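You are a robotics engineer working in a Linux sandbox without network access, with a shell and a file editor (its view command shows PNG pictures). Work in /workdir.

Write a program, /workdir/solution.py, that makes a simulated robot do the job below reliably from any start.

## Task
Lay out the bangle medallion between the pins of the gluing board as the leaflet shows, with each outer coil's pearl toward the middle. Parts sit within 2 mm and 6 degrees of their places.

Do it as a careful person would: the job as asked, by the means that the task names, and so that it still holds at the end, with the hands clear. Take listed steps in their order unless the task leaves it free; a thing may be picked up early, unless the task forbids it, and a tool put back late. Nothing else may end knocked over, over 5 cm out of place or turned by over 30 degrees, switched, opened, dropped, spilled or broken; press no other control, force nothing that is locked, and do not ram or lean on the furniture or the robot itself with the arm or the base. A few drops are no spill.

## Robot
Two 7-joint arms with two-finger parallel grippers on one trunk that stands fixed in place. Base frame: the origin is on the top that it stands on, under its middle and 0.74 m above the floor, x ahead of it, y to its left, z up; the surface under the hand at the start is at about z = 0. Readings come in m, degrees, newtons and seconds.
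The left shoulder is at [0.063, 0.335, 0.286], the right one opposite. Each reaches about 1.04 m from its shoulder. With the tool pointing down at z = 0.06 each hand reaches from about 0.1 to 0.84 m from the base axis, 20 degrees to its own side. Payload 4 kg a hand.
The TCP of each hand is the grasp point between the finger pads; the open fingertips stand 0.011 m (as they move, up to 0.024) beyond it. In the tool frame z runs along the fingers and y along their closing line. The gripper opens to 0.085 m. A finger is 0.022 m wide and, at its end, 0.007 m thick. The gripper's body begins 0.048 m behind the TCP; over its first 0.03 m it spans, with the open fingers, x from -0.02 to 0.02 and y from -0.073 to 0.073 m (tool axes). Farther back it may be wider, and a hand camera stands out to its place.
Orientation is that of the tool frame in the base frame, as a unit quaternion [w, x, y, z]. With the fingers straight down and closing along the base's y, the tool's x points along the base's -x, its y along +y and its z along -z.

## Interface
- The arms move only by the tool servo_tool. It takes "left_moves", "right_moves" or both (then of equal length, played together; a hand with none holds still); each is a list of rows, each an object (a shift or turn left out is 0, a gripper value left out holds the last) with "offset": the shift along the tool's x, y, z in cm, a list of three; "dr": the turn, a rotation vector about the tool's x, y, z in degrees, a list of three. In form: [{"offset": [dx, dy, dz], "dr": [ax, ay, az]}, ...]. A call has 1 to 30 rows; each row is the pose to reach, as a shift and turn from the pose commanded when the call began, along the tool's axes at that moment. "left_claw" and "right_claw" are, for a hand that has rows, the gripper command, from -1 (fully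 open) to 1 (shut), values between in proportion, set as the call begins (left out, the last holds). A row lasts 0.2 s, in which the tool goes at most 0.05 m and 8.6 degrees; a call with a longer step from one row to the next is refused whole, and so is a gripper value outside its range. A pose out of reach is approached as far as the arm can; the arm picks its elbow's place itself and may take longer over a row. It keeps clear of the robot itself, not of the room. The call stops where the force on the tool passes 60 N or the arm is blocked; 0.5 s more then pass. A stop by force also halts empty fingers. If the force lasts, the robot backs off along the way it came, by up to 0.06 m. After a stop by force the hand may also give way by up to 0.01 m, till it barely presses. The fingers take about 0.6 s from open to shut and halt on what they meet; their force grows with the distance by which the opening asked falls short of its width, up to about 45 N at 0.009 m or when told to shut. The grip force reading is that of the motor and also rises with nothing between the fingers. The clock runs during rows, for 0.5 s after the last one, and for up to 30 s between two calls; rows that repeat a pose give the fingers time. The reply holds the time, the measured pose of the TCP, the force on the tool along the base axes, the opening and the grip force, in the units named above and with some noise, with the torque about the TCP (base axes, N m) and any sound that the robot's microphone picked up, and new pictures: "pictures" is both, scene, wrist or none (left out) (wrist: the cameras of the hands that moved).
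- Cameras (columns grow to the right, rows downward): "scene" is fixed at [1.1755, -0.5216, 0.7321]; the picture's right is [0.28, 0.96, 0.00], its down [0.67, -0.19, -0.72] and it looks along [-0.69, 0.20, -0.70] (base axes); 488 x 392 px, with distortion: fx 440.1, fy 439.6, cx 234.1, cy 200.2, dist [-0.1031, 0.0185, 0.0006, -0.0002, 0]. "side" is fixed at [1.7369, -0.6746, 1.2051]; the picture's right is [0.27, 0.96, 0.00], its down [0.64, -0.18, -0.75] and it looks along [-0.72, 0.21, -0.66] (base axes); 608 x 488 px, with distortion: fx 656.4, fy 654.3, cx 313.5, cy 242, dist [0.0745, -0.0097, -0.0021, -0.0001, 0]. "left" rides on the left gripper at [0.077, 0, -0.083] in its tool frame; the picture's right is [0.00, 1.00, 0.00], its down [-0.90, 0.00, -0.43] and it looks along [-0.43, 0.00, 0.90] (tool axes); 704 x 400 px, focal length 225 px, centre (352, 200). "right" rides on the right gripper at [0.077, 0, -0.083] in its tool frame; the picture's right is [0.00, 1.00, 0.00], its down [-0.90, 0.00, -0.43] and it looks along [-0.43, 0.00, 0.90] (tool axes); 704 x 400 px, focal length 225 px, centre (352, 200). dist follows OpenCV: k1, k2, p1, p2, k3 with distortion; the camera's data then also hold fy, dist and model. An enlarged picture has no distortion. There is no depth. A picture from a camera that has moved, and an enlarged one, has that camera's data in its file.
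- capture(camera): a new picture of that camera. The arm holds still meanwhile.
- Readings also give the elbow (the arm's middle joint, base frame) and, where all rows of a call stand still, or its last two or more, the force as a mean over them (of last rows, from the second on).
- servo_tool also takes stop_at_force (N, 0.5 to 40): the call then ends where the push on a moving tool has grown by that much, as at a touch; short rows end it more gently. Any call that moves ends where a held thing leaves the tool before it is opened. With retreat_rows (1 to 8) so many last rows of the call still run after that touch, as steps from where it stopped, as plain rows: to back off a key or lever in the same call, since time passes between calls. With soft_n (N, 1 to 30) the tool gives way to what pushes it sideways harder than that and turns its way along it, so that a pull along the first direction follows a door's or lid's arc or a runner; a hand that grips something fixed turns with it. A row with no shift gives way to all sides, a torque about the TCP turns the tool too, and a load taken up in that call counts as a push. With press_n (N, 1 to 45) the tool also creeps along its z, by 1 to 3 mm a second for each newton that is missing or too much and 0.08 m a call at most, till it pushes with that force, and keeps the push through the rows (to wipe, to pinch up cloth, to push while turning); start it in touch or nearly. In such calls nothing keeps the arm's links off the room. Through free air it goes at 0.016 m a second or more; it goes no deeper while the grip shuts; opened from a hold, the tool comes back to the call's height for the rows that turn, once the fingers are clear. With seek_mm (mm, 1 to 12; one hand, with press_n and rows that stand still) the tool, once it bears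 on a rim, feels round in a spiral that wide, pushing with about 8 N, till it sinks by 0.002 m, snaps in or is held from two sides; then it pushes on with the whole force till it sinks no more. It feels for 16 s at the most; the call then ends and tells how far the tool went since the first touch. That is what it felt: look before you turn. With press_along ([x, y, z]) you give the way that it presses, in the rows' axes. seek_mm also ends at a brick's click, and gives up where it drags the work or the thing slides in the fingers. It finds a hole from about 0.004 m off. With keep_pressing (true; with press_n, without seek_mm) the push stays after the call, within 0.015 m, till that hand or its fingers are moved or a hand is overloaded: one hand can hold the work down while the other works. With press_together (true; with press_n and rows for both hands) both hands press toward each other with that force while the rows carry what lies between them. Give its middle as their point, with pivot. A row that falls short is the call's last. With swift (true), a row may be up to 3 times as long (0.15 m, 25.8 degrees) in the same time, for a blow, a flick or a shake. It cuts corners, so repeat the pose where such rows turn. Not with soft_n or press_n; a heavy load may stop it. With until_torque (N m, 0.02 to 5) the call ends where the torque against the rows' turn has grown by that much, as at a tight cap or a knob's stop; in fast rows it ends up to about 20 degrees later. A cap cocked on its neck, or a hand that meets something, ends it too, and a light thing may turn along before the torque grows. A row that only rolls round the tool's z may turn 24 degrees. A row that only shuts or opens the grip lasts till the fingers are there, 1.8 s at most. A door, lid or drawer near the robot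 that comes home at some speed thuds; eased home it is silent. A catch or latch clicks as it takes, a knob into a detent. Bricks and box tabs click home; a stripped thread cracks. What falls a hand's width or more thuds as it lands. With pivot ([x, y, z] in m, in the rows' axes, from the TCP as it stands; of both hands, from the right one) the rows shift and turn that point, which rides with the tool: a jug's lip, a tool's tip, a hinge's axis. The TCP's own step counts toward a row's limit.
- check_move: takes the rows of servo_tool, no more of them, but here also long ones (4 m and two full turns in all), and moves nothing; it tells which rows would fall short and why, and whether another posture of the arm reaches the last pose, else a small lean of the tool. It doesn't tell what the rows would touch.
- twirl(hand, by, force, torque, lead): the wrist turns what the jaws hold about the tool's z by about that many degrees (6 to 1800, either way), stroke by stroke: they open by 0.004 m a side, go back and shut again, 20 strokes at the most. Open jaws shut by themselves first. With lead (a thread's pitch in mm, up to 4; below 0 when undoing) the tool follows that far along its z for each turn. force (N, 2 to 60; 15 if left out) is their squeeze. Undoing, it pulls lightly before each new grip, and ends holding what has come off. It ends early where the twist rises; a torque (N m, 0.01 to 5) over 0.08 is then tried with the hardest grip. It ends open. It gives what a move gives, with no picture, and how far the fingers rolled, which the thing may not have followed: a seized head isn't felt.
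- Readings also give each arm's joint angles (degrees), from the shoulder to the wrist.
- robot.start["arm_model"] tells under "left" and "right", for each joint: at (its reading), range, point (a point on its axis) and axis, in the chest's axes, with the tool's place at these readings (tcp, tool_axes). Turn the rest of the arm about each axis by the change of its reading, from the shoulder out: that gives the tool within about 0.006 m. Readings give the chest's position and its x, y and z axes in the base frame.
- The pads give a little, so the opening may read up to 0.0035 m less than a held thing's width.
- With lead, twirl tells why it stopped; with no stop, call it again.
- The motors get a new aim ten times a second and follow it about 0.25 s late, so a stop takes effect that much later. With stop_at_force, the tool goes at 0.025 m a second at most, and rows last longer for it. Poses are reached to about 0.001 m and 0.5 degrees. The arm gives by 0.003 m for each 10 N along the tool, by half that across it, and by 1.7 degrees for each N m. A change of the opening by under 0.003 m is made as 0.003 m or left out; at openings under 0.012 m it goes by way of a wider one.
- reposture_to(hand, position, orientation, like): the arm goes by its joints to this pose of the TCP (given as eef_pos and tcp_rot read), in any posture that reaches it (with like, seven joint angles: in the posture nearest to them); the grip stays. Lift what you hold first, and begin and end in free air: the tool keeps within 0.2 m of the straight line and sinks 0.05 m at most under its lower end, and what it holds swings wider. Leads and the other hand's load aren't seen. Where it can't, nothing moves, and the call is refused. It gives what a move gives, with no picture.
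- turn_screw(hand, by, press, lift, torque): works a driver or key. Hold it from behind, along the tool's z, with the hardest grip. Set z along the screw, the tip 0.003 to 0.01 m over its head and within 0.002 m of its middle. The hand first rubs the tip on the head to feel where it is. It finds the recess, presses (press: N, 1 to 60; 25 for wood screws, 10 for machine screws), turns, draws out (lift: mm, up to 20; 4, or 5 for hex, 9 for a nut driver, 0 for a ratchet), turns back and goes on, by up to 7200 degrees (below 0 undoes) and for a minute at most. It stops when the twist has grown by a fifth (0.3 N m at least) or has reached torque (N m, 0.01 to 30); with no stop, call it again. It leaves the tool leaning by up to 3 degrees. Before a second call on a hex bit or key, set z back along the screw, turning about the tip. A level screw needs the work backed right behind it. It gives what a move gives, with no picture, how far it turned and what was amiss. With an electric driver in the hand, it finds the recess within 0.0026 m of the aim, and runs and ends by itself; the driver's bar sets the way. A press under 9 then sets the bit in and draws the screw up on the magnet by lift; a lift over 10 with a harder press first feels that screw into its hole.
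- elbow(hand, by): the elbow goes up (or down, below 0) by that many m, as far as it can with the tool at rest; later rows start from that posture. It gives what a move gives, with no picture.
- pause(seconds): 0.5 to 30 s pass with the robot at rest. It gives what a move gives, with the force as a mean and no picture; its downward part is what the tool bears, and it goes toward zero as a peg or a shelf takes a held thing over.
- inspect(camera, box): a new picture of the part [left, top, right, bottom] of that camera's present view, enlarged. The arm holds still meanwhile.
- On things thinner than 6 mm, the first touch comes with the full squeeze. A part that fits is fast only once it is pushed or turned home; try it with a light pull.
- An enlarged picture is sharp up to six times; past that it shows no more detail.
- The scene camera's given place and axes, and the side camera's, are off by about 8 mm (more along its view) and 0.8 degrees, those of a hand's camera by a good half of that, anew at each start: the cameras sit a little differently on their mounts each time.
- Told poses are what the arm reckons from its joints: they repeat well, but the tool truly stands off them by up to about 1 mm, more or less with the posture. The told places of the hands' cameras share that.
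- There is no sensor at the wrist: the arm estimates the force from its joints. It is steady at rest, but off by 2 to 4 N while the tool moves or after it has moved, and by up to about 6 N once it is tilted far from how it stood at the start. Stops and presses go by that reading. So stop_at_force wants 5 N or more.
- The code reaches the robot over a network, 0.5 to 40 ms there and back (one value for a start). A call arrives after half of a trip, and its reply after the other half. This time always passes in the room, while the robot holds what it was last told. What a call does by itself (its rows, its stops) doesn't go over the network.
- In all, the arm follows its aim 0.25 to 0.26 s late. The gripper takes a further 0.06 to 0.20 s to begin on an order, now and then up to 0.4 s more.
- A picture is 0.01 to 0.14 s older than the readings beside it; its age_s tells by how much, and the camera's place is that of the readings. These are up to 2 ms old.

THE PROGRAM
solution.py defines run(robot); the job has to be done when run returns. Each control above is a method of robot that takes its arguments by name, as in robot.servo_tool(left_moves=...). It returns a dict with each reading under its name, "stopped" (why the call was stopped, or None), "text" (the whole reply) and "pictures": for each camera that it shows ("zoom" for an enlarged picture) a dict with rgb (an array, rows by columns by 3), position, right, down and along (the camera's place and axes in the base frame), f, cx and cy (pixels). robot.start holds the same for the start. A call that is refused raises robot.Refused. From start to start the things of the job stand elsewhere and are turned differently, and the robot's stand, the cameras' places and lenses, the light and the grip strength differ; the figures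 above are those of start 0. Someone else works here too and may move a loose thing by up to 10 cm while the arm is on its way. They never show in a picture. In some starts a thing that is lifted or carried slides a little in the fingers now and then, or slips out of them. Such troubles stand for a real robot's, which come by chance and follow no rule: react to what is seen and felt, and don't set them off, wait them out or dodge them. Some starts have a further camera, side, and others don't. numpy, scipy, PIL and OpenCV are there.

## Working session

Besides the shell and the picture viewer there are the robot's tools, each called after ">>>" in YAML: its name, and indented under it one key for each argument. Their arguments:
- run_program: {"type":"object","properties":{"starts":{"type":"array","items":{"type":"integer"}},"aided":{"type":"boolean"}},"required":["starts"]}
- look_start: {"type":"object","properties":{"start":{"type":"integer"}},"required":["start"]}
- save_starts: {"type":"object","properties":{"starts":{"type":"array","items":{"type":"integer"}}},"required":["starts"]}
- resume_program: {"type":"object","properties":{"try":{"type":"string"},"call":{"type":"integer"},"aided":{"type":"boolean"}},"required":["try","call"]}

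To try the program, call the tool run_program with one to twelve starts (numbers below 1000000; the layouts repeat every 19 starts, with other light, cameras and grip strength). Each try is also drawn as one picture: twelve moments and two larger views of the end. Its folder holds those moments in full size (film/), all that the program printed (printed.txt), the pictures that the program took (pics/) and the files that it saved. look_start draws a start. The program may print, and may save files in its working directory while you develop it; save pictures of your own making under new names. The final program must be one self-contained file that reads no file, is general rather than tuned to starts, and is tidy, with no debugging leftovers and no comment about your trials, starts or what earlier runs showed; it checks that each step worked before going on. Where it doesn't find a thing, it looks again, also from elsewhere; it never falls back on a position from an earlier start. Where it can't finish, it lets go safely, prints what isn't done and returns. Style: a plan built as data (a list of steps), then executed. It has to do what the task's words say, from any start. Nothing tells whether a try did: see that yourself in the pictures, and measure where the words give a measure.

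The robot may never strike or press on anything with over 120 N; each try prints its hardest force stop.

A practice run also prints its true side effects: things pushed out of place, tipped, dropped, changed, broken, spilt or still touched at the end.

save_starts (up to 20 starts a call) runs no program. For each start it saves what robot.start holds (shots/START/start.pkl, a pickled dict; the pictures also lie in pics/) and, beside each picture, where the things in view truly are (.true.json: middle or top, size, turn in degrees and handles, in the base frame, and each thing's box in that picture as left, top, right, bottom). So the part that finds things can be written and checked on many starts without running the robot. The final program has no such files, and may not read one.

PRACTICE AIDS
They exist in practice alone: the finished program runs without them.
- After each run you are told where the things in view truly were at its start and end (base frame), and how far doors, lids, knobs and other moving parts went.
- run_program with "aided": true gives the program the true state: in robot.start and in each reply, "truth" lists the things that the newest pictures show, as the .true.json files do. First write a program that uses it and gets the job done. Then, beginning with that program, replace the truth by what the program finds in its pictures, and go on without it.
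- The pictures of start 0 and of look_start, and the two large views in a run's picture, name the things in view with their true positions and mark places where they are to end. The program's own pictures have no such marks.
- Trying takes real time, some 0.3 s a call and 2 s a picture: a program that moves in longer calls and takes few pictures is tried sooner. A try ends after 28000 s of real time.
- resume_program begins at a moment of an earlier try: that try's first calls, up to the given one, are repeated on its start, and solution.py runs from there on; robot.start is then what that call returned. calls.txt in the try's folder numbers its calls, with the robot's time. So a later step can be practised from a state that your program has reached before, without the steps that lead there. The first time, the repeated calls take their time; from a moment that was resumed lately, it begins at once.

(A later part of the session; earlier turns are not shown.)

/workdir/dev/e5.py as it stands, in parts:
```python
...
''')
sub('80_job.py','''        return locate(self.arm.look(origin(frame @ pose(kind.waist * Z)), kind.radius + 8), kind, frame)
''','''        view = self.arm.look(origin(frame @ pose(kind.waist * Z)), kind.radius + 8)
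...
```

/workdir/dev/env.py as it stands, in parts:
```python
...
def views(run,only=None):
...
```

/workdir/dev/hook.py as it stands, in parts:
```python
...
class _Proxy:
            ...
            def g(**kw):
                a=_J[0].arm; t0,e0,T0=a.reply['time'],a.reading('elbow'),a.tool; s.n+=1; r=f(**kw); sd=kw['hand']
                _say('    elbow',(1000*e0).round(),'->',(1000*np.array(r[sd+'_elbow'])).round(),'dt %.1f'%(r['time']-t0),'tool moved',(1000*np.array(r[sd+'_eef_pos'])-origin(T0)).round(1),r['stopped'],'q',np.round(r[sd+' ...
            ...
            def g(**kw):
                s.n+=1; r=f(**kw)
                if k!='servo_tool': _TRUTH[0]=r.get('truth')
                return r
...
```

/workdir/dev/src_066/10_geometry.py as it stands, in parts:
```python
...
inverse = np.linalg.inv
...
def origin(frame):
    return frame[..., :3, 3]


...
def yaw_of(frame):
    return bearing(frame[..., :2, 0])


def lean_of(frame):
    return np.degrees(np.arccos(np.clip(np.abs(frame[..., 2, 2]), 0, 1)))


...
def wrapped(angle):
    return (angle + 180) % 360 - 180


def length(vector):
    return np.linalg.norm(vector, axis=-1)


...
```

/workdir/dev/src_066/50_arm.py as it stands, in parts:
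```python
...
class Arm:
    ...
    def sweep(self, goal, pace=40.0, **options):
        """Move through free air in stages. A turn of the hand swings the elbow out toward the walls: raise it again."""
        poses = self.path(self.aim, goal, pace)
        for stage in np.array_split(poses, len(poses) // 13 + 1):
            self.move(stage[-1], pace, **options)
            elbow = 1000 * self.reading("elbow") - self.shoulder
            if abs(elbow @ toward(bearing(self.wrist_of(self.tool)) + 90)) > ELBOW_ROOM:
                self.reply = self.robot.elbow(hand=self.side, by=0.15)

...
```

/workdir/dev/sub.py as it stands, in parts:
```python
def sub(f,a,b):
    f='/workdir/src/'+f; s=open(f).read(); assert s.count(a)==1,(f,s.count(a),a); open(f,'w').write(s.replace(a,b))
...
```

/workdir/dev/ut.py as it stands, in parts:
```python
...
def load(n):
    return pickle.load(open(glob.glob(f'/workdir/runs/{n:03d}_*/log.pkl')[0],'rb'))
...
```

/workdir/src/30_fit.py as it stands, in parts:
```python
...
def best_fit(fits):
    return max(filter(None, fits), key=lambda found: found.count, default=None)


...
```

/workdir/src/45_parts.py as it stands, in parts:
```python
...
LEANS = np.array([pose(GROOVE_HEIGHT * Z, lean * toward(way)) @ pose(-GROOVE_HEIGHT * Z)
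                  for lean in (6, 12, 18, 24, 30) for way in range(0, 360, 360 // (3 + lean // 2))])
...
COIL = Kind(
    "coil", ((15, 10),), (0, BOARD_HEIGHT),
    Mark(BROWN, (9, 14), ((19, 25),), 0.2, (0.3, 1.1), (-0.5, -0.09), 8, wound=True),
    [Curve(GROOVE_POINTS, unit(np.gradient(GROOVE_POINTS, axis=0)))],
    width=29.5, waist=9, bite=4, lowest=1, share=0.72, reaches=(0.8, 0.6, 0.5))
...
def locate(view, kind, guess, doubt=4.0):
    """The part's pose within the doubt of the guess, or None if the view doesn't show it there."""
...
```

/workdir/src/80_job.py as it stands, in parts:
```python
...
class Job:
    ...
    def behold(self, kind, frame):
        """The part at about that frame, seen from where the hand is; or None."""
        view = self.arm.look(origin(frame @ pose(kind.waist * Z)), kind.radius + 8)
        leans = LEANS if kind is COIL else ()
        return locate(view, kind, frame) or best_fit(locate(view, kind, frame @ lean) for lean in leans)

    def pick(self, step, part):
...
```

View /workdir/dev/a.png

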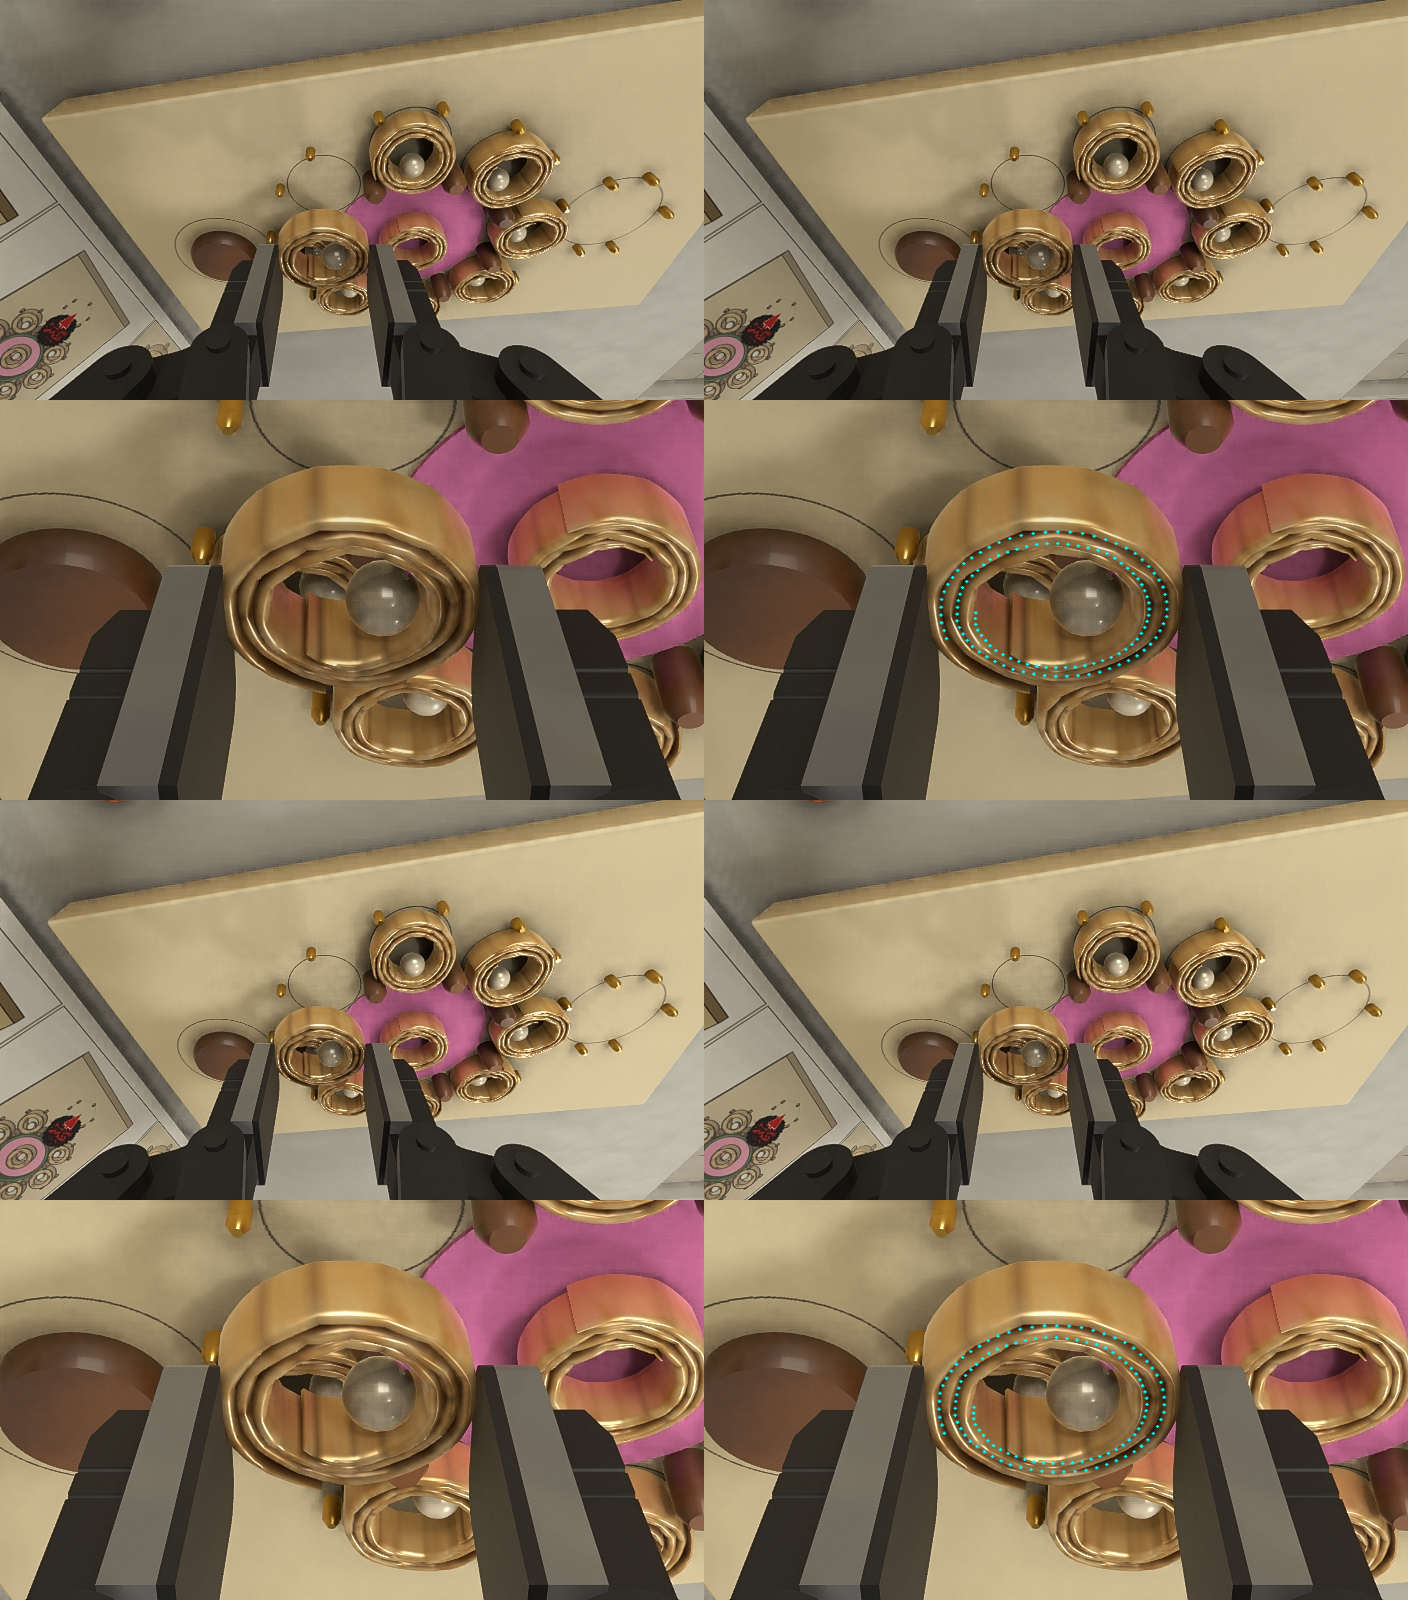

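```bash
cd /workdir/dev; cat ../src/30_fit.py | sed -n 1,91p; cat > t133.py <<'E'
from env import *
from multiprocessing import Pool
def one(run):
    E=pickle.load(open(f'/workdir/runs/{run}/views.pkl','rb'))
    want=lambda n,e: e['tag'] in('check_hold','pick','measure') and e['fits'] and e['fits'][0]['kind']=='coil' and e['fits'][0]['share'] and e['fits'][0]['share']<0.86
    out=[]
    for n,v in enumerate(views(run,want)):
        if v is None: continue
        f=v.e['fits'][0]; g=f['guess']; t=time.process_time()
        a=locate(v,COIL,g); b=best_fit(locate(v,COIL,g@l) for l in LEANS)
        c=[x for x in v.e['truth'] if x['name']=='pearl coil']
        T=min(c,key=lambda x:length(1000*np.array(x['centre'])-origin(g))) if c else None
        d=lambda r:'%.2f dyaw %.1f lean %.1f'%(r.share,wrapped(yaw_of(r.frame)-180-T['yaw']) if T else yaw_of(inverse(g)@r.frame),lean_of(r.frame)) if r else 'None'
        out.append('%s %d %s | %s | %s | truth tilt %s cpu %.1f'%(run,n,v.tag,d(a),d(b),T and T['tilt'],time.process_time()-t))
    return out
runs=[d.split('/')[-2] for d in sorted(glob.glob('/workdir/runs/0[67]*/views.pkl')) if d.split('/')[-2][:3] in('064','069','070')]
with Pool(4) as p:
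    for o in p.map(one,runs): print(*o,sep='\n') if o else 0
E
nproc; timeout 570 python t133.py
```

```text
# ---------------------------------------------------------------- fitting outlines to pictures

@dataclass
class Curve:
    """A dark line (side 0), or a border whose tone is higher inside (1) or outside (-1); with no tone, any border."""
    points: np.ndarray
    tangents: np.ndarray
    tone: tuple = BRIGHT
    contrast: float = 0.08
    side: int = 0
    swell: float = 0.0          # the border of a tube or ball lies this far out from the points
    ground: tuple = (-9, 9)     # the warmth allowed on both sides of it
    blur: float = 0.0           # for a border with broad, even ground on both sides
    upper: bool = False         # only where it faces upward, for a thing that lies on others of its colour


@dataclass
class Fit:
    frame: np.ndarray
    share: float                # of the curves' points in view, those that the pictures bear out
    count: int


def best_fit(fits):
    return max(filter(None, fits), key=lambda found: found.count, default=None)


def circle(radius, count, centre=(0, 0, 0), **traits):
    angles = np.arange(count) * 360 / count
    return Curve(centre + radius * toward(angles), toward(angles + 90), **traits)


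def trace(view, curve, frame, reach):
    """Seek a curve within reach of where the frame puts it.

    Gives a row for each point found: the point, the normal of the plane of sight in which it
    was found and that plane's distance from the base origin; also how many points were in view.
    """
    eye = origin(view.camera)
    points, tangents = apply(frame, curve.points), curve.tangents @ frame[:3, :3].T
    outward = unit(np.cross(tangents, eye - points))
    step = max(view.grain(origin(frame)) / 2, 0.05)
    flank = max(int(round(max(1.5 * curve.blur, 0.3 if curve.side else 0.55) / step)), 3 if curve.side else 5)
    span = int(reach / step) + 2
    offsets = np.arange(-span - flank, span + flank + 1) * step + curve.swell
    colours = view.colours(points[:, None] + offsets[:, None] * outward[:, None])
    if curve.blur:
        colours = ndimage.gaussian_filter1d(colours, curve.blur / step, axis=1, mode="nearest")
    inner, middle, outer = colours[:, :-2 * flank], colours[:, flank:-flank], colours[:, 2 * flank:]
    if curve.tone is None:
        strength = shape = length(inner - outer)
    elif curve.side:
        strength = shape = curve.side * (inner - outer) @ curve.tone
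    else:
        strength = np.minimum((inner - middle) @ curve.tone, (outer - middle) @ curve.tone)
        shape = ((inner + outer) / 2 - middle) @ curve.tone
    allowed = (colours @ WARM > curve.ground[0]) & (colours @ WARM < curve.ground[1])
    strength = np.where(allowed[:, :-2 * flank] & allowed[:, 2 * flank:], strength, 0)
    nearness = 1 - 0.4 * np.abs(np.arange(-span, span + 1)) / span
    best = np.clip(np.argmax(np.nan_to_num(strength) * nearness, 1), 1, 2 * span - 1)
    rows = np.arange(len(points))
    before, at, after = (shape[rows, best + k] for k in (-1, 0, 1))
    nudge = np.clip(0.5 * (before - after) / np.minimum(before - 2 * at + after, -1e-6), -2, 2)
    in_view = np.isfinite(middle[:, span, 0]) & (curve.side * outward[:, 2] > (0.1 if curve.upper else -2))
    found = in_view & (strength[rows, best] > curve.contrast) & np.isfinite(nudge)
    spots = points + (offsets[best + flank] + step * nudge)[:, None] * outward
    normals = unit(np.cross(tangents, eye - spots))
    table = np.column_stack([curve.points, normals, normals @ eye - curve.swell])
    return table[found], int(in_view.sum())


def fit(views, curves, guess, slack, reaches):
    """Refine a pose on the views. slack tells how far the guess may be off in its own axes: across, up, lean, yaw."""
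    axes = np.kron(np.eye(2), guess[:3, :3])
    stiffness = axes * np.array(slack, float)[[0, 0, 1, 2, 2, 3]] ** -2 @ axes.T
    frame = guess
    for reach in reaches:
        traces = [trace(view, curve, frame, reach) for view in views for curve in curves]
        local, normals, distances = np.split(np.vstack([table for table, _ in traces]), [3, 6], 1)
        for _ in range(6):
            points = apply(frame, local)
            misses = (normals * points).sum(1) - distances[:, 0]
            slopes = np.hstack([normals, np.radians(np.cross(points - origin(frame), normals))])
            weighted = slopes.T * 6 / (1 + (4 * misses / reach) ** 2)
            drift = np.append(origin(frame) - origin(guess), turn_of(frame @ inverse(guess)))
            change = -np.linalg.solve(weighted @ slopes + stiffness, weighted @ misses + stiffness @ drift)
            frame = pose(origin(frame) + change[:3], change[3:]) @ pose(-origin(frame)) @ frame
    count = int((np.abs(misses) < 0.45 * reaches[-1]).sum())
    return Fit(frame, count / max(sum(seen for _, seen in traces), 1), count)


2
064_start101 63 check_hold | 0.85 dyaw 0.3 lean 0.1 | 0.89 dyaw -0.2 lean 0.7 | truth tilt 1 cpu 4.7
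064_start103 24 check_hold | 0.83 dyaw 2.8 lean 0.2 | 0.91 dyaw 2.3 lean 1.3 | truth tilt 0 cpu 4.7
069_start1 52 pick | 0.76 dyaw -27.1 lean 4.5 | 1.00 dyaw -0.5 lean 0.1 | truth tilt 0 cpu 4.7
069_start1 78 check_hold | 0.81 dyaw -1.1 lean 0.1 | 0.82 dyaw -0.7 lean 0.9 | truth tilt 0 cpu 4.7
069_start1 79 check_hold | 0.83 dyaw -0.2 lean 0.2 | 0.85 dyaw -0.0 lean 0.9 | truth tilt 1 cpu 4.7
069_start1 99 pick | 0.76 dyaw -89.3 lean 4.6 | 1.00 dyaw 0.6 lean 8.5 | truth tilt 9 cpu 4.8
069_start18 31 check_hold | 0.85 dyaw -1.6 lean 0.3 | 0.93 dyaw -0.3 lean 2.1 | truth tilt 1 cpu 4.8
069_start18 32 check_hold | 0.85 dyaw -1.9 lean 0.3 | 0.91 dyaw 0.7 lean 2.0 | truth tilt 1 cpu 5.2
069_start18 69 check_hold | 0.80 dyaw 27.2 lean 3.8 | 0.92 dyaw 0.2 lean 6.3 | truth tilt 6 cpu 4.9
069_start18 70 check_hold | 0.81 dyaw 0.5 lean 0.5 | 0.90 dyaw -0.7 lean 2.3 | truth tilt 1 cpu 4.8
069_start18 71 check_hold | 0.80 dyaw 1.1 lean 0.1 | 0.90 dyaw 0.6 lean 2.7 | truth tilt 2 cpu 4.8
069_start18 72 check_hold | 0.80 dyaw 25.9 lean 0.2 | 0.90 dyaw -0.5 lean 2.9 | truth tilt 2 cpu 4.6
069_start18 104 check_hold | 0.76 dyaw -11.1 lean 0.2 | 0.99 dyaw -1.0 lean 4.8 | truth tilt 5 cpu 4.6
069_start18 105 check_hold | 0.79 dyaw -9.3 lean 0.1 | 0.99 dyaw -0.5 lean 4.6 | truth tilt 4 cpu 4.8
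069_start18 241 pick | 0.80 dyaw -1.2 lean 14.6 | 0.98 dyaw -0.8 lean 12.1 | truth tilt 12 cpu 4.8
069_start18 243 check_hold | 0.83 dyaw -3.1 lean 2.6 | 0.86 dyaw -3.0 lean 2.6 | truth tilt 3 cpu 5.1
069_start18 244 check_hold | 0.85 dyaw -3.2 lean 0.3 | 0.85 dyaw -4.7 lean 0.2 | truth tilt 1 cpu 5.3
069_start18 246 measure | 0.66 dyaw -24.4 lean 4.0 | 0.90 dyaw -1.9 lean 9.6 | truth tilt 9 cpu 5.0
069_start18 250 pick | 0.84 dyaw -26.1 lean 9.9 | 0.98 dyaw -0.1 lean 9.5 | truth tilt 9 cpu 5.0
069_start18 254 check_hold | 0.76 dyaw -1.0 lean 0.1 | 0.98 dyaw 0.5 lean 5.5 | truth tilt 6 cpu 4.8
069_start3 76 check_hold | 0.82 dyaw 3.7 lean 0.2 | 0.91 dyaw 1.8 lean 2.1 | truth tilt 1 cpu 4.7
069_start3 89 pick | 0.57 dyaw 0.6 lean 32.5 | 0.59 dyaw 3.4 lean 33.5 | truth tilt 33 cpu 4.7
069_start3 91 check_hold | 0.62 dyaw 3.5 lean 5.4 | 0.64 dyaw 4.4 lean 5.4 | truth tilt 6 cpu 4.6
069_start3 92 check_hold | 0.66 dyaw -4.1 lean 0.1 | 0.68 dyaw 6.9 lean 0.3 | truth tilt 1 cpu 4.7
069_start3 93 check_hold | 0.69 dyaw -3.4 lean 0.1 | 0.69 dyaw 2.1 lean 0.3 | truth tilt 1 cpu 4.8
069_start3 95 measure | 0.78 dyaw -0.4 lean 1.5 | 0.77 dyaw -1.1 lean 1.2 | truth tilt 2 cpu 5.1
069_start4 29 check_hold | 0.74 dyaw -1.1 lean 0.2 | 0.89 dyaw 1.5 lean 2.5 | truth tilt 3 cpu 5.0
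069_start4 31 check_hold | 0.85 dyaw 1.4 lean 0.3 | 0.85 dyaw 0.9 lean 0.4 | truth tilt 2 cpu 4.8
069_start4 78 check_hold | 0.85 dyaw 0.9 lean 0.3 | 0.87 dyaw 1.5 lean 0.1 | truth tilt 1 cpu 4.8
069_start4 89 measure | 0.82 dyaw -1.4 lean 30.5 | 0.98 dyaw -0.8 lean 29.1 | truth tilt 29 cpu 4.7
069_start4 90 pick | 0.75 dyaw -1.9 lean 30.5 | 0.98 dyaw -0.7 lean 29.0 | truth tilt 29 cpu 4.6
069_start4 99 check_hold | 0.83 dyaw -2.1 lean 0.2 | 0.88 dyaw 0.1 lean 1.6 | truth tilt 1 cpu 4.9
069_start4 100 check_hold | 0.83 dyaw 2.1 lean 0.0 | 0.88 dyaw 6.5 lean 1.2 | truth tilt 1 cpu 4.9
070_start18 31 check_hold | 0.82 dyaw -1.6 lean 0.1 | 0.93 dyaw 0.3 lean 3.1 | truth tilt 2 cpu 4.7
070_start18 32 check_hold | 0.83 dyaw -3.0 lean 0.1 | 0.92 dyaw -0.2 lean 3.1 | truth tilt 2 cpu 4.7
070_start24 97 check_hold | 0.85 dyaw -0.2 lean 0.1 | 0.98 dyaw 1.6 lean 2.0 | truth tilt 1 cpu 4.7
070_start24 106 check_hold | 0.84 dyaw -1.8 lean 0.2 | 0.95 dyaw -2.1 lean 1.3 | truth tilt 1 cpu 4.7
070_start3 29 check_hold | 0.81 dyaw 2.3 lean 0.2 | 0.94 dyaw 1.3 lean 1.9 | truth tilt 1 cpu 4.8
070_start3 69 check_hold | 0.84 dyaw -1.4 lean 0.1 | 0.94 dyaw -2.3 lean 2.6 | truth tilt 2 cpu 4.8
070_start3 126 measure | 0.81 dyaw 0.0 lean 0.0 | 0.81 dyaw 0.1 lean 0.2 | truth tilt 0 cpu 5.1
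070_start3 131 pick | 0.60 dyaw -2.5 lean 31.4 | 0.65 dyaw -0.5 lean 32.8 | truth tilt 32 cpu 4.9
070_start3 134 check_hold | 0.60 dyaw -5.9 lean 0.7 | 0.62 dyaw -2.2 lean 0.8 | truth tilt 1 cpu 4.8
070_start3 135 check_hold | 0.60 dyaw -6.9 lean 0.4 | 0.63 dyaw -6.7 lean 0.7 | truth tilt 1 cpu 4.7
070_start3 137 measure | 0.69 dyaw -1.5 lean 2.1 | 0.69 dyaw 3.7 lean 2.5 | truth tilt 2 cpu 4.6
070_start3 143 check_hold | 0.81 dyaw 2.1 lean 0.5 | 0.94 dyaw 2.4 lean 2.7 | truth tilt 1 cpu 4.6
070_start3 155 check_hold | 0.77 dyaw -75.7 lean 3.5 | 0.95 dyaw -0.1 lean 5.2 | truth tilt 5 cpu 4.8
070_start3 156 check_hold | 0.70 dyaw -28.2 lean 0.3 | 0.95 dyaw -0.9 lean 4.9 | truth tilt 4 cpu 4.9
070_start3 168 pick | 0.84 dyaw -0.0 lean 30.9 | 0.61 dyaw -51.4 lean 36.0 | truth tilt 31 cpu 5.0
070_start3 170 check_hold | 0.69 dyaw -53.0 lean 0.1 | 0.77 dyaw -0.2 lean 2.0 | truth tilt 2 cpu 5.3
070_start3 183 pick | 0.81 dyaw -0.3 lean 30.7 | 0.85 dyaw 0.1 lean 30.3 | truth tilt 30 cpu 5.0
070_start3 185 check_hold | 0.65 dyaw -53.2 lean 0.3 | 0.80 dyaw -3.0 lean 3.9 | truth tilt 4 cpu 4.9
070_start3 198 pick | 0.85 dyaw -1.0 lean 30.7 | 0.90 dyaw -0.7 lean 30.4 | truth tilt 30 cpu 4.8
070_start3 299 measure | 0.84 dyaw -3.6 lean 30.8 | 0.97 dyaw -1.1 lean 28.1 | truth tilt 28 cpu 4.8
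070_start7 43 pick | 0.76 dyaw -1.6 lean 34.8 | 0.89 dyaw -0.5 lean 33.2 | truth tilt 33 cpu 4.8
070_start7 44 pick | 0.79 dyaw -2.3 lean 33.7 | 0.77 dyaw -1.0 lean 33.6 | truth tilt 33 cpu 4.8
070_start7 47 check_hold | 0.57 dyaw 137.5 lean 0.2 | 0.65 dyaw -26.7 lean 2.2 | truth tilt 3 cpu 5.1
070_start7 48 check_hold | 0.56 dyaw 135.5 lean 0.5 | 0.69 dyaw -3.0 lean 3.2 | truth tilt 3 cpu 4.9
070_start7 50 measure | 0.81 dyaw 0.0 lean 0.0 | 0.85 dyaw -1.6 lean 0.1 | truth tilt 0 cpu 4.8
070_start7 56 check_hold | 0.80 dyaw -0.3 lean 0.2 | 0.83 dyaw -1.5 lean 1.2 | truth tilt 0 cpu 4.7
070_start7 57 check_hold | 0.79 dyaw -1.2 lean 0.1 | 0.78 dyaw -25.9 lean 1.8 | truth tilt 0 cpu 4.6
070_start7 103 check_hold | 0.85 dyaw -0.8 lean 0.1 | 0.89 dyaw -0.4 lean 1.4 | truth tilt 1 cpu 4.6
070_start7 105 check_hold | 0.85 dyaw 0.0 lean 0.2 | 0.92 dyaw -3.4 lean 0.6 | truth tilt 1 cpu 4.8
070_start9 31 check_hold | 0.77 dyaw -5.3 lean 0.3 | 0.94 dyaw -2.1 lean 2.6 | truth tilt 3 cpu 4.9
070_start9 32 check_hold | 0.77 dyaw -5.1 lean 0.5 | 0.91 dyaw -1.3 lean 3.3 | truth tilt 4 cpu 5.1
070_start9 120 check_hold | 0.81 dyaw -1.9 lean 0.1 | 0.93 dyaw -3.0 lean 2.1 | truth tilt 2 cpu 5.4
070_start9 121 check_hold | 0.85 dyaw 1.3 lean 0.2 | 0.94 dyaw 0.5 lean 2.4 | truth tilt 2 cpu 5.1
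070_start9 132 pick | 0.76 dyaw 57.9 lean 7.7 | 0.95 dyaw 5.2 lean 1.2 | truth tilt 0 cpu 5.0
```

```bash
cd /workdir/dev; python - <<'E'
from sub import *
sub('80_job.py','''        leans = LEANS if kind is COIL else ()
        return locate(view, kind, frame) or best_fit(locate(view, kind, frame @ lean) for lean in leans)
''','''        found = locate(view, kind, frame)
        leans = LEANS if kind is COIL and not (found and found.share > 0.85) else ()
        return best_fit([found, *(locate(view, kind, frame @ lean) for lean in leans)])
''')
sub('50_arm.py','''        for stage in np.array_split(poses, len(poses) // 13 + 1):
''','''        longest = 13 if lean_of(poses).max() < 12 else 6
        for stage in np.array_split(poses, len(poses) // longest + 1):
''')
E
cat sub.py; grep -n "def lean_of" -A4 ../src/10_geometry.py; cat ../src/70_plan.py; cat ../src/00_head.py
```

```text
def sub(f,a,b):
    f='/workdir/src/'+f; s=open(f).read(); assert s.count(a)==1,(f,s.count(a),a); open(f,'w').write(s.replace(a,b))
def cut(f,a,b,new):
    f='/workdir/src/'+f; s=open(f).read(); assert s.count(a)==1,(f,s.count(a),a); i=s.index(a); j=s.index(b,i+1); open(f,'w').write(s[:i]+new+s[j:])
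42:def lean_of(frame):
43-    return np.degrees(np.arccos(np.clip(np.abs(frame[..., 2, 2]), 0, 1)))
44-
45-
46-def apply(frame, points):
# ---------------------------------------------------------------- the plan

@dataclass(frozen=True, eq=False)
class Step:
    name: str
    kind: Kind
    seat: np.ndarray        # in the board's frame
    play: float             # how far it may be seen to lie beside its seat
    rise: float = 2.0       # and how far over or under it
    keyed: bool = False     # whether its turn matters
    pinched: bool = False   # whether it is centred with the fingers once it is down
    covered: bool = False   # whether later parts hide it
    leeway: float = 1.3     # the lenience with which the review leaves it alone


DISC = CENTRE.body[0][1]
BANGLE_ROOM = 0.4       # the coils go this far outward, so that the bangles pass them freely
PLAN = [
    Step("centre piece", CENTRE, pose(), play=1.0, covered=True),
    *(Step(f"coil {n + 1}", COIL, level(SLOTS[n], SLOT_ANGLES[n] + 180) @ pose(-BANGLE_ROOM * X), play=1.0, keyed=True)
      for n in range(8)),
    *(Step(f"bangle {n + 1}", BANGLE, pose((DISC + 3 * n) * Z), play=1.8, rise=1.0, covered=n < 2) for n in range(3)),
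    Step("pearl", PEARL, pose(DISC * Z), play=1.15, leeway=0.5),
    Step("hanging ring", RING, pose(POST), play=1.6),
    Step("pompom", POMPOM, pose(NEST), play=1.1, pinched=True),
]
TOLERANCES = np.array([2.0, 2.0, 6.0, 6.0])         # the task's: sideways, upward, lean and turn
LAYING = (0, 0, 0, 0.2, 0.4, 0.6, 0.6, 0.8, 1, 1)   # the lenience of each attempt at a step
MENDING = (0.8, 1, 1, 1)                            # the same in the review, for what is found amiss

MOST_SETBACKS = 10                      # in one step
ROLL_OPENING = 15.0                     # puts the idle finger between the centre coil and the bangles
ROLL_HEIGHT = 7.5                       # over the pearl's foot, so that the finger bears on it lightly
WIDEST_TURN = 66.0                      # about a level axis, in one hold
QUARTER_TURN = (-55.0, 35.0)            # the tilts between which the hand turns a coil onto its edge, or off it
PIVOT = np.array([-5, 0, 20.0])         # the point of the pads that then lies on the coil's axis
FACE_HOLD, EDGE_HOLD = 8.3, 15.5        # that point's height while the coil lies, and while it stands
CORNERS = lattice([-96, 96], [-50, 50], [0])        # free spots on the board
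ALL_ROUND = ((3, None), (48, 55), (48, 135), (48, 225), (48, 305))      # the slants and twists of views from all sides
CARRY_HEIGHT = 48.0                     # of the fingertips or of the foot of what they hold
APPROACHES = ((13.0, 0), (5.0, 10))     # the opening beyond the part's width as the fingers come, and its cost
RELEASE_ROOM = 4.0                      # the same as they go
LONGEST_DROP = 20.0
MARGINS = (0.6, 2.0, 5.0)               # the room about the fingers: needed, good and ample


"""Lay out the bangle medallion between the pins of the gluing board.

Lengths are in mm and angles in degrees. Poses are 4 x 4 matrices in the base frame.
One arm does the job, guided by the camera on its hand: it finds the board, calibrates
the camera on it, surveys the table and then works through PLAN, part by part.
"""
from dataclasses import dataclass, replace
from itertools import islice

import cv2
import numpy as np
from scipy import ndimage, optimize
from scipy.spatial.transform import Rotation


class Setback(Exception):
    """An attempt went wrong in a way that another attempt may put right."""
```

```bash
cd /workdir/dev; python - <<'E'
from sub import *
sub('50_arm.py','''        """Move through free air in stages. A turn of the hand swings the elbow out toward the walls: raise it again."""
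''','''        """Move through free air in stages, and raise the elbow between them.

        A turn of the hand swings the elbow out toward the walls, the faster the more the hand leans.
        """
''')
E
cd ..; dev/build.sh final; awk 'length>120' src/*.py; cp solution.py dev/final_v6.py; cp -r src dev/src_071; python -m pyflakes solution.py 2>&1 | head; cat dev/t102.py; cat dev/t103.py
```

```text
1698 solution.py
python3.13: No module named pyflakes
import numpy as np
# end truth of run 054 (mm, deg): board | centre | 8 coils (x,y,yaw) | 3 bangles | pearl | ring | pompom
D={91:"497 -451|496 -451|545 -451 1,497 -402 88,531 -485 -44,462 -417 135,496 -499 -88,531 -417 47,462 -486 -138,448 -451 -180|496 -451,497 -451,497 -451|497 -451|434 -514|557 -391",
96:"497 -451|497 -451|545 -451 1,531 -486 -45,496 -500 -91,531 -417 46,462 -485 -136,462 -416 134,496 -403 89,447 -451 180|497 -451,496 -451,496 -451|497 -452|433 -514|557 -391",
97:"496 -451|496 -451|545 -451 1,531 -416 46,532 -487 -44,496 -402 92,462 -486 -137,447 -451 180,496 -500 -91,462 -416 133|496 -452,496 -450,497 -451|497 -452|434 -514|557 -390",
98:"496 -451|496 -451|545 -451 0,531 -416 46,496 -500 -89,531 -486 -45,461 -486 -137,462 -416 134,497 -402 90,448 -451 -179|496 -451,496 -452,497 -451|497 -452|434 -514|558 -391",
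99:"497 -451|497 -451|545 -450 -1,462 -416 134,532 -486 -44,497 -402 92,462 -486 -135,531 -416 48,497 -500 -91,448 -451 180|497 -452,496 -452,497 -450|497 -451|434 -513|556 -391",
100:"521 425|521 424|522 473 87,520 376 -91,556 460 45,487 459 135,571 425 0,487 391 -136,556 390 -47,473 424 179|522 425,522 425,521 425|521 424|584 362|461 486",
101:"532 -486|531 -486|566 -521 -43,498 -451 134,533 -536 -89,581 -485 -1,497 -521 -136,567 -451 45,532 -437 90,482 -486 -179|533 -485,532 -486,532 -485|532 -487|469 -549|593 -426",
102:"497 -451|497 -450|546 -450 4,532 -416 44,531 -486 -44,462 -416 135,462 -485 -137,448 -450 180,497 -401 90,497 -499 -89|496 -450,497 -450,497 -451|497 -451|434 -514|558 -390",
103:"487 461|486 461|486 510 92,486 412 -90,535 461 0,521 496 45,522 426 -47,452 426 -137,437 461 178,452 496 136|487 462,487 460,487 460|486 461|549 399|426 522",
104:"497 -451|497 -451|531 -416 49,546 -451 2,496 -501 -91,531 -486 -43,448 -452 -179,496 -402 90,462 -486 -138,462 -416 135|497 -451,497 -450,497 -452|496 -450|433 -514|556 -391",
105:"497 -451|497 -451|531 -416 46,448 -450 180,545 -451 1,532 -485 -44,462 -485 -136,496 -402 90,496 -500 -91,462 -416 135|497 -451,496 -450,497 -451|497 -452|434 -513|557 -390",
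106:"497 -451|496 -452|531 -416 45,447 -451 180,496 -500 -90,546 -451 -2,461 -486 -136,497 -402 93,532 -486 -45,462 -416 134|496 -451,498 -451,496 -451|497 -452|434 -514|557 -390"}
u=lambda a:np.array([np.cos(np.radians(a)),np.sin(np.radians(a))])
for s,t in D.items():
    b,c,co,ba,pe,ri,po=[np.array([[float(x) for x in r.split()] for r in g.split(',')]) for g in t.split('|')]
    b=b[0]; post=-135 if b[1]<0 else -45; n=lambda v:np.linalg.norm(v,axis=-1).max()
    ang=np.round(np.degrees(np.arctan2(*(co[:,:2]-b).T[::-1]))/45)*45
    print(s,'slots',len(set(ang%360)),'centre %.1f coil %.1f yaw %.0f bangle %.1f pearl %.1f ring %.1f pompom %.1f'%(n(c-b),n(co[:,:2]-b-49.1*u(ang).T),np.abs((co[:,2]-ang+180)%360-180).max(),n(ba-b),n(pe-b),n(ri-b-88.9*u(post)),n(po-b+85.6*u(post))))
from env import *
def pic(f):
    j=json.load(open(f[:-4]+'.json')); return View(dict(j,rgb=cv2.imread(f)[...,::-1]))
tiles=[]
for s in [91]+list(range(96,107)):
    fs=sorted(glob.glob(f'/workdir/runs/054_start{s}/pics/*.png'),key=lambda f:int(f.split('/')[-1].split('_')[0]))
    c={100:(521.5,425),103:(486.6,461),101:(532,-486)}.get(s,(496.5,-451)); c=np.array([*c,25.])
    best=None
    for f in fs[-32:]:
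        v=pic(f); P=c+np.vstack([66*toward(np.arange(0,360,30.)),[0,0,0]]); u=v.pixels(P)
        inside=((u>0)&(u<[704,400])).all(1).sum(); down=unit(origin(v.camera)-c)[2]
        sc=inside+3*down
        if best is None or sc>=best[0]: best=(sc,v,u[-1])
    im=cv2.resize(best[1].rgb,(528,300),interpolation=cv2.INTER_AREA).copy()
    cv2.putText(im,str(s),(5,22),0,0.7,(0,0,255),2); tiles.append(im)
cv2.imwrite('a.png',np.vstack([np.hstack(tiles[i:i+3]) for i in range(0,12,3)])[...,::-1])
fs=sorted(glob.glob('/workdir/runs/054_start96/pics/*.png'),key=lambda f:int(f.split('/')[-1].split('_')[0]))
L=[cv2.resize(cv2.imread(f),(528,300),interpolation=cv2.INTER_AREA) for f in fs[-14:-2]]
cv2.imwrite('b.png',np.vstack([np.hstack(L[i:i+3]) for i in range(0,12,3)]))
```

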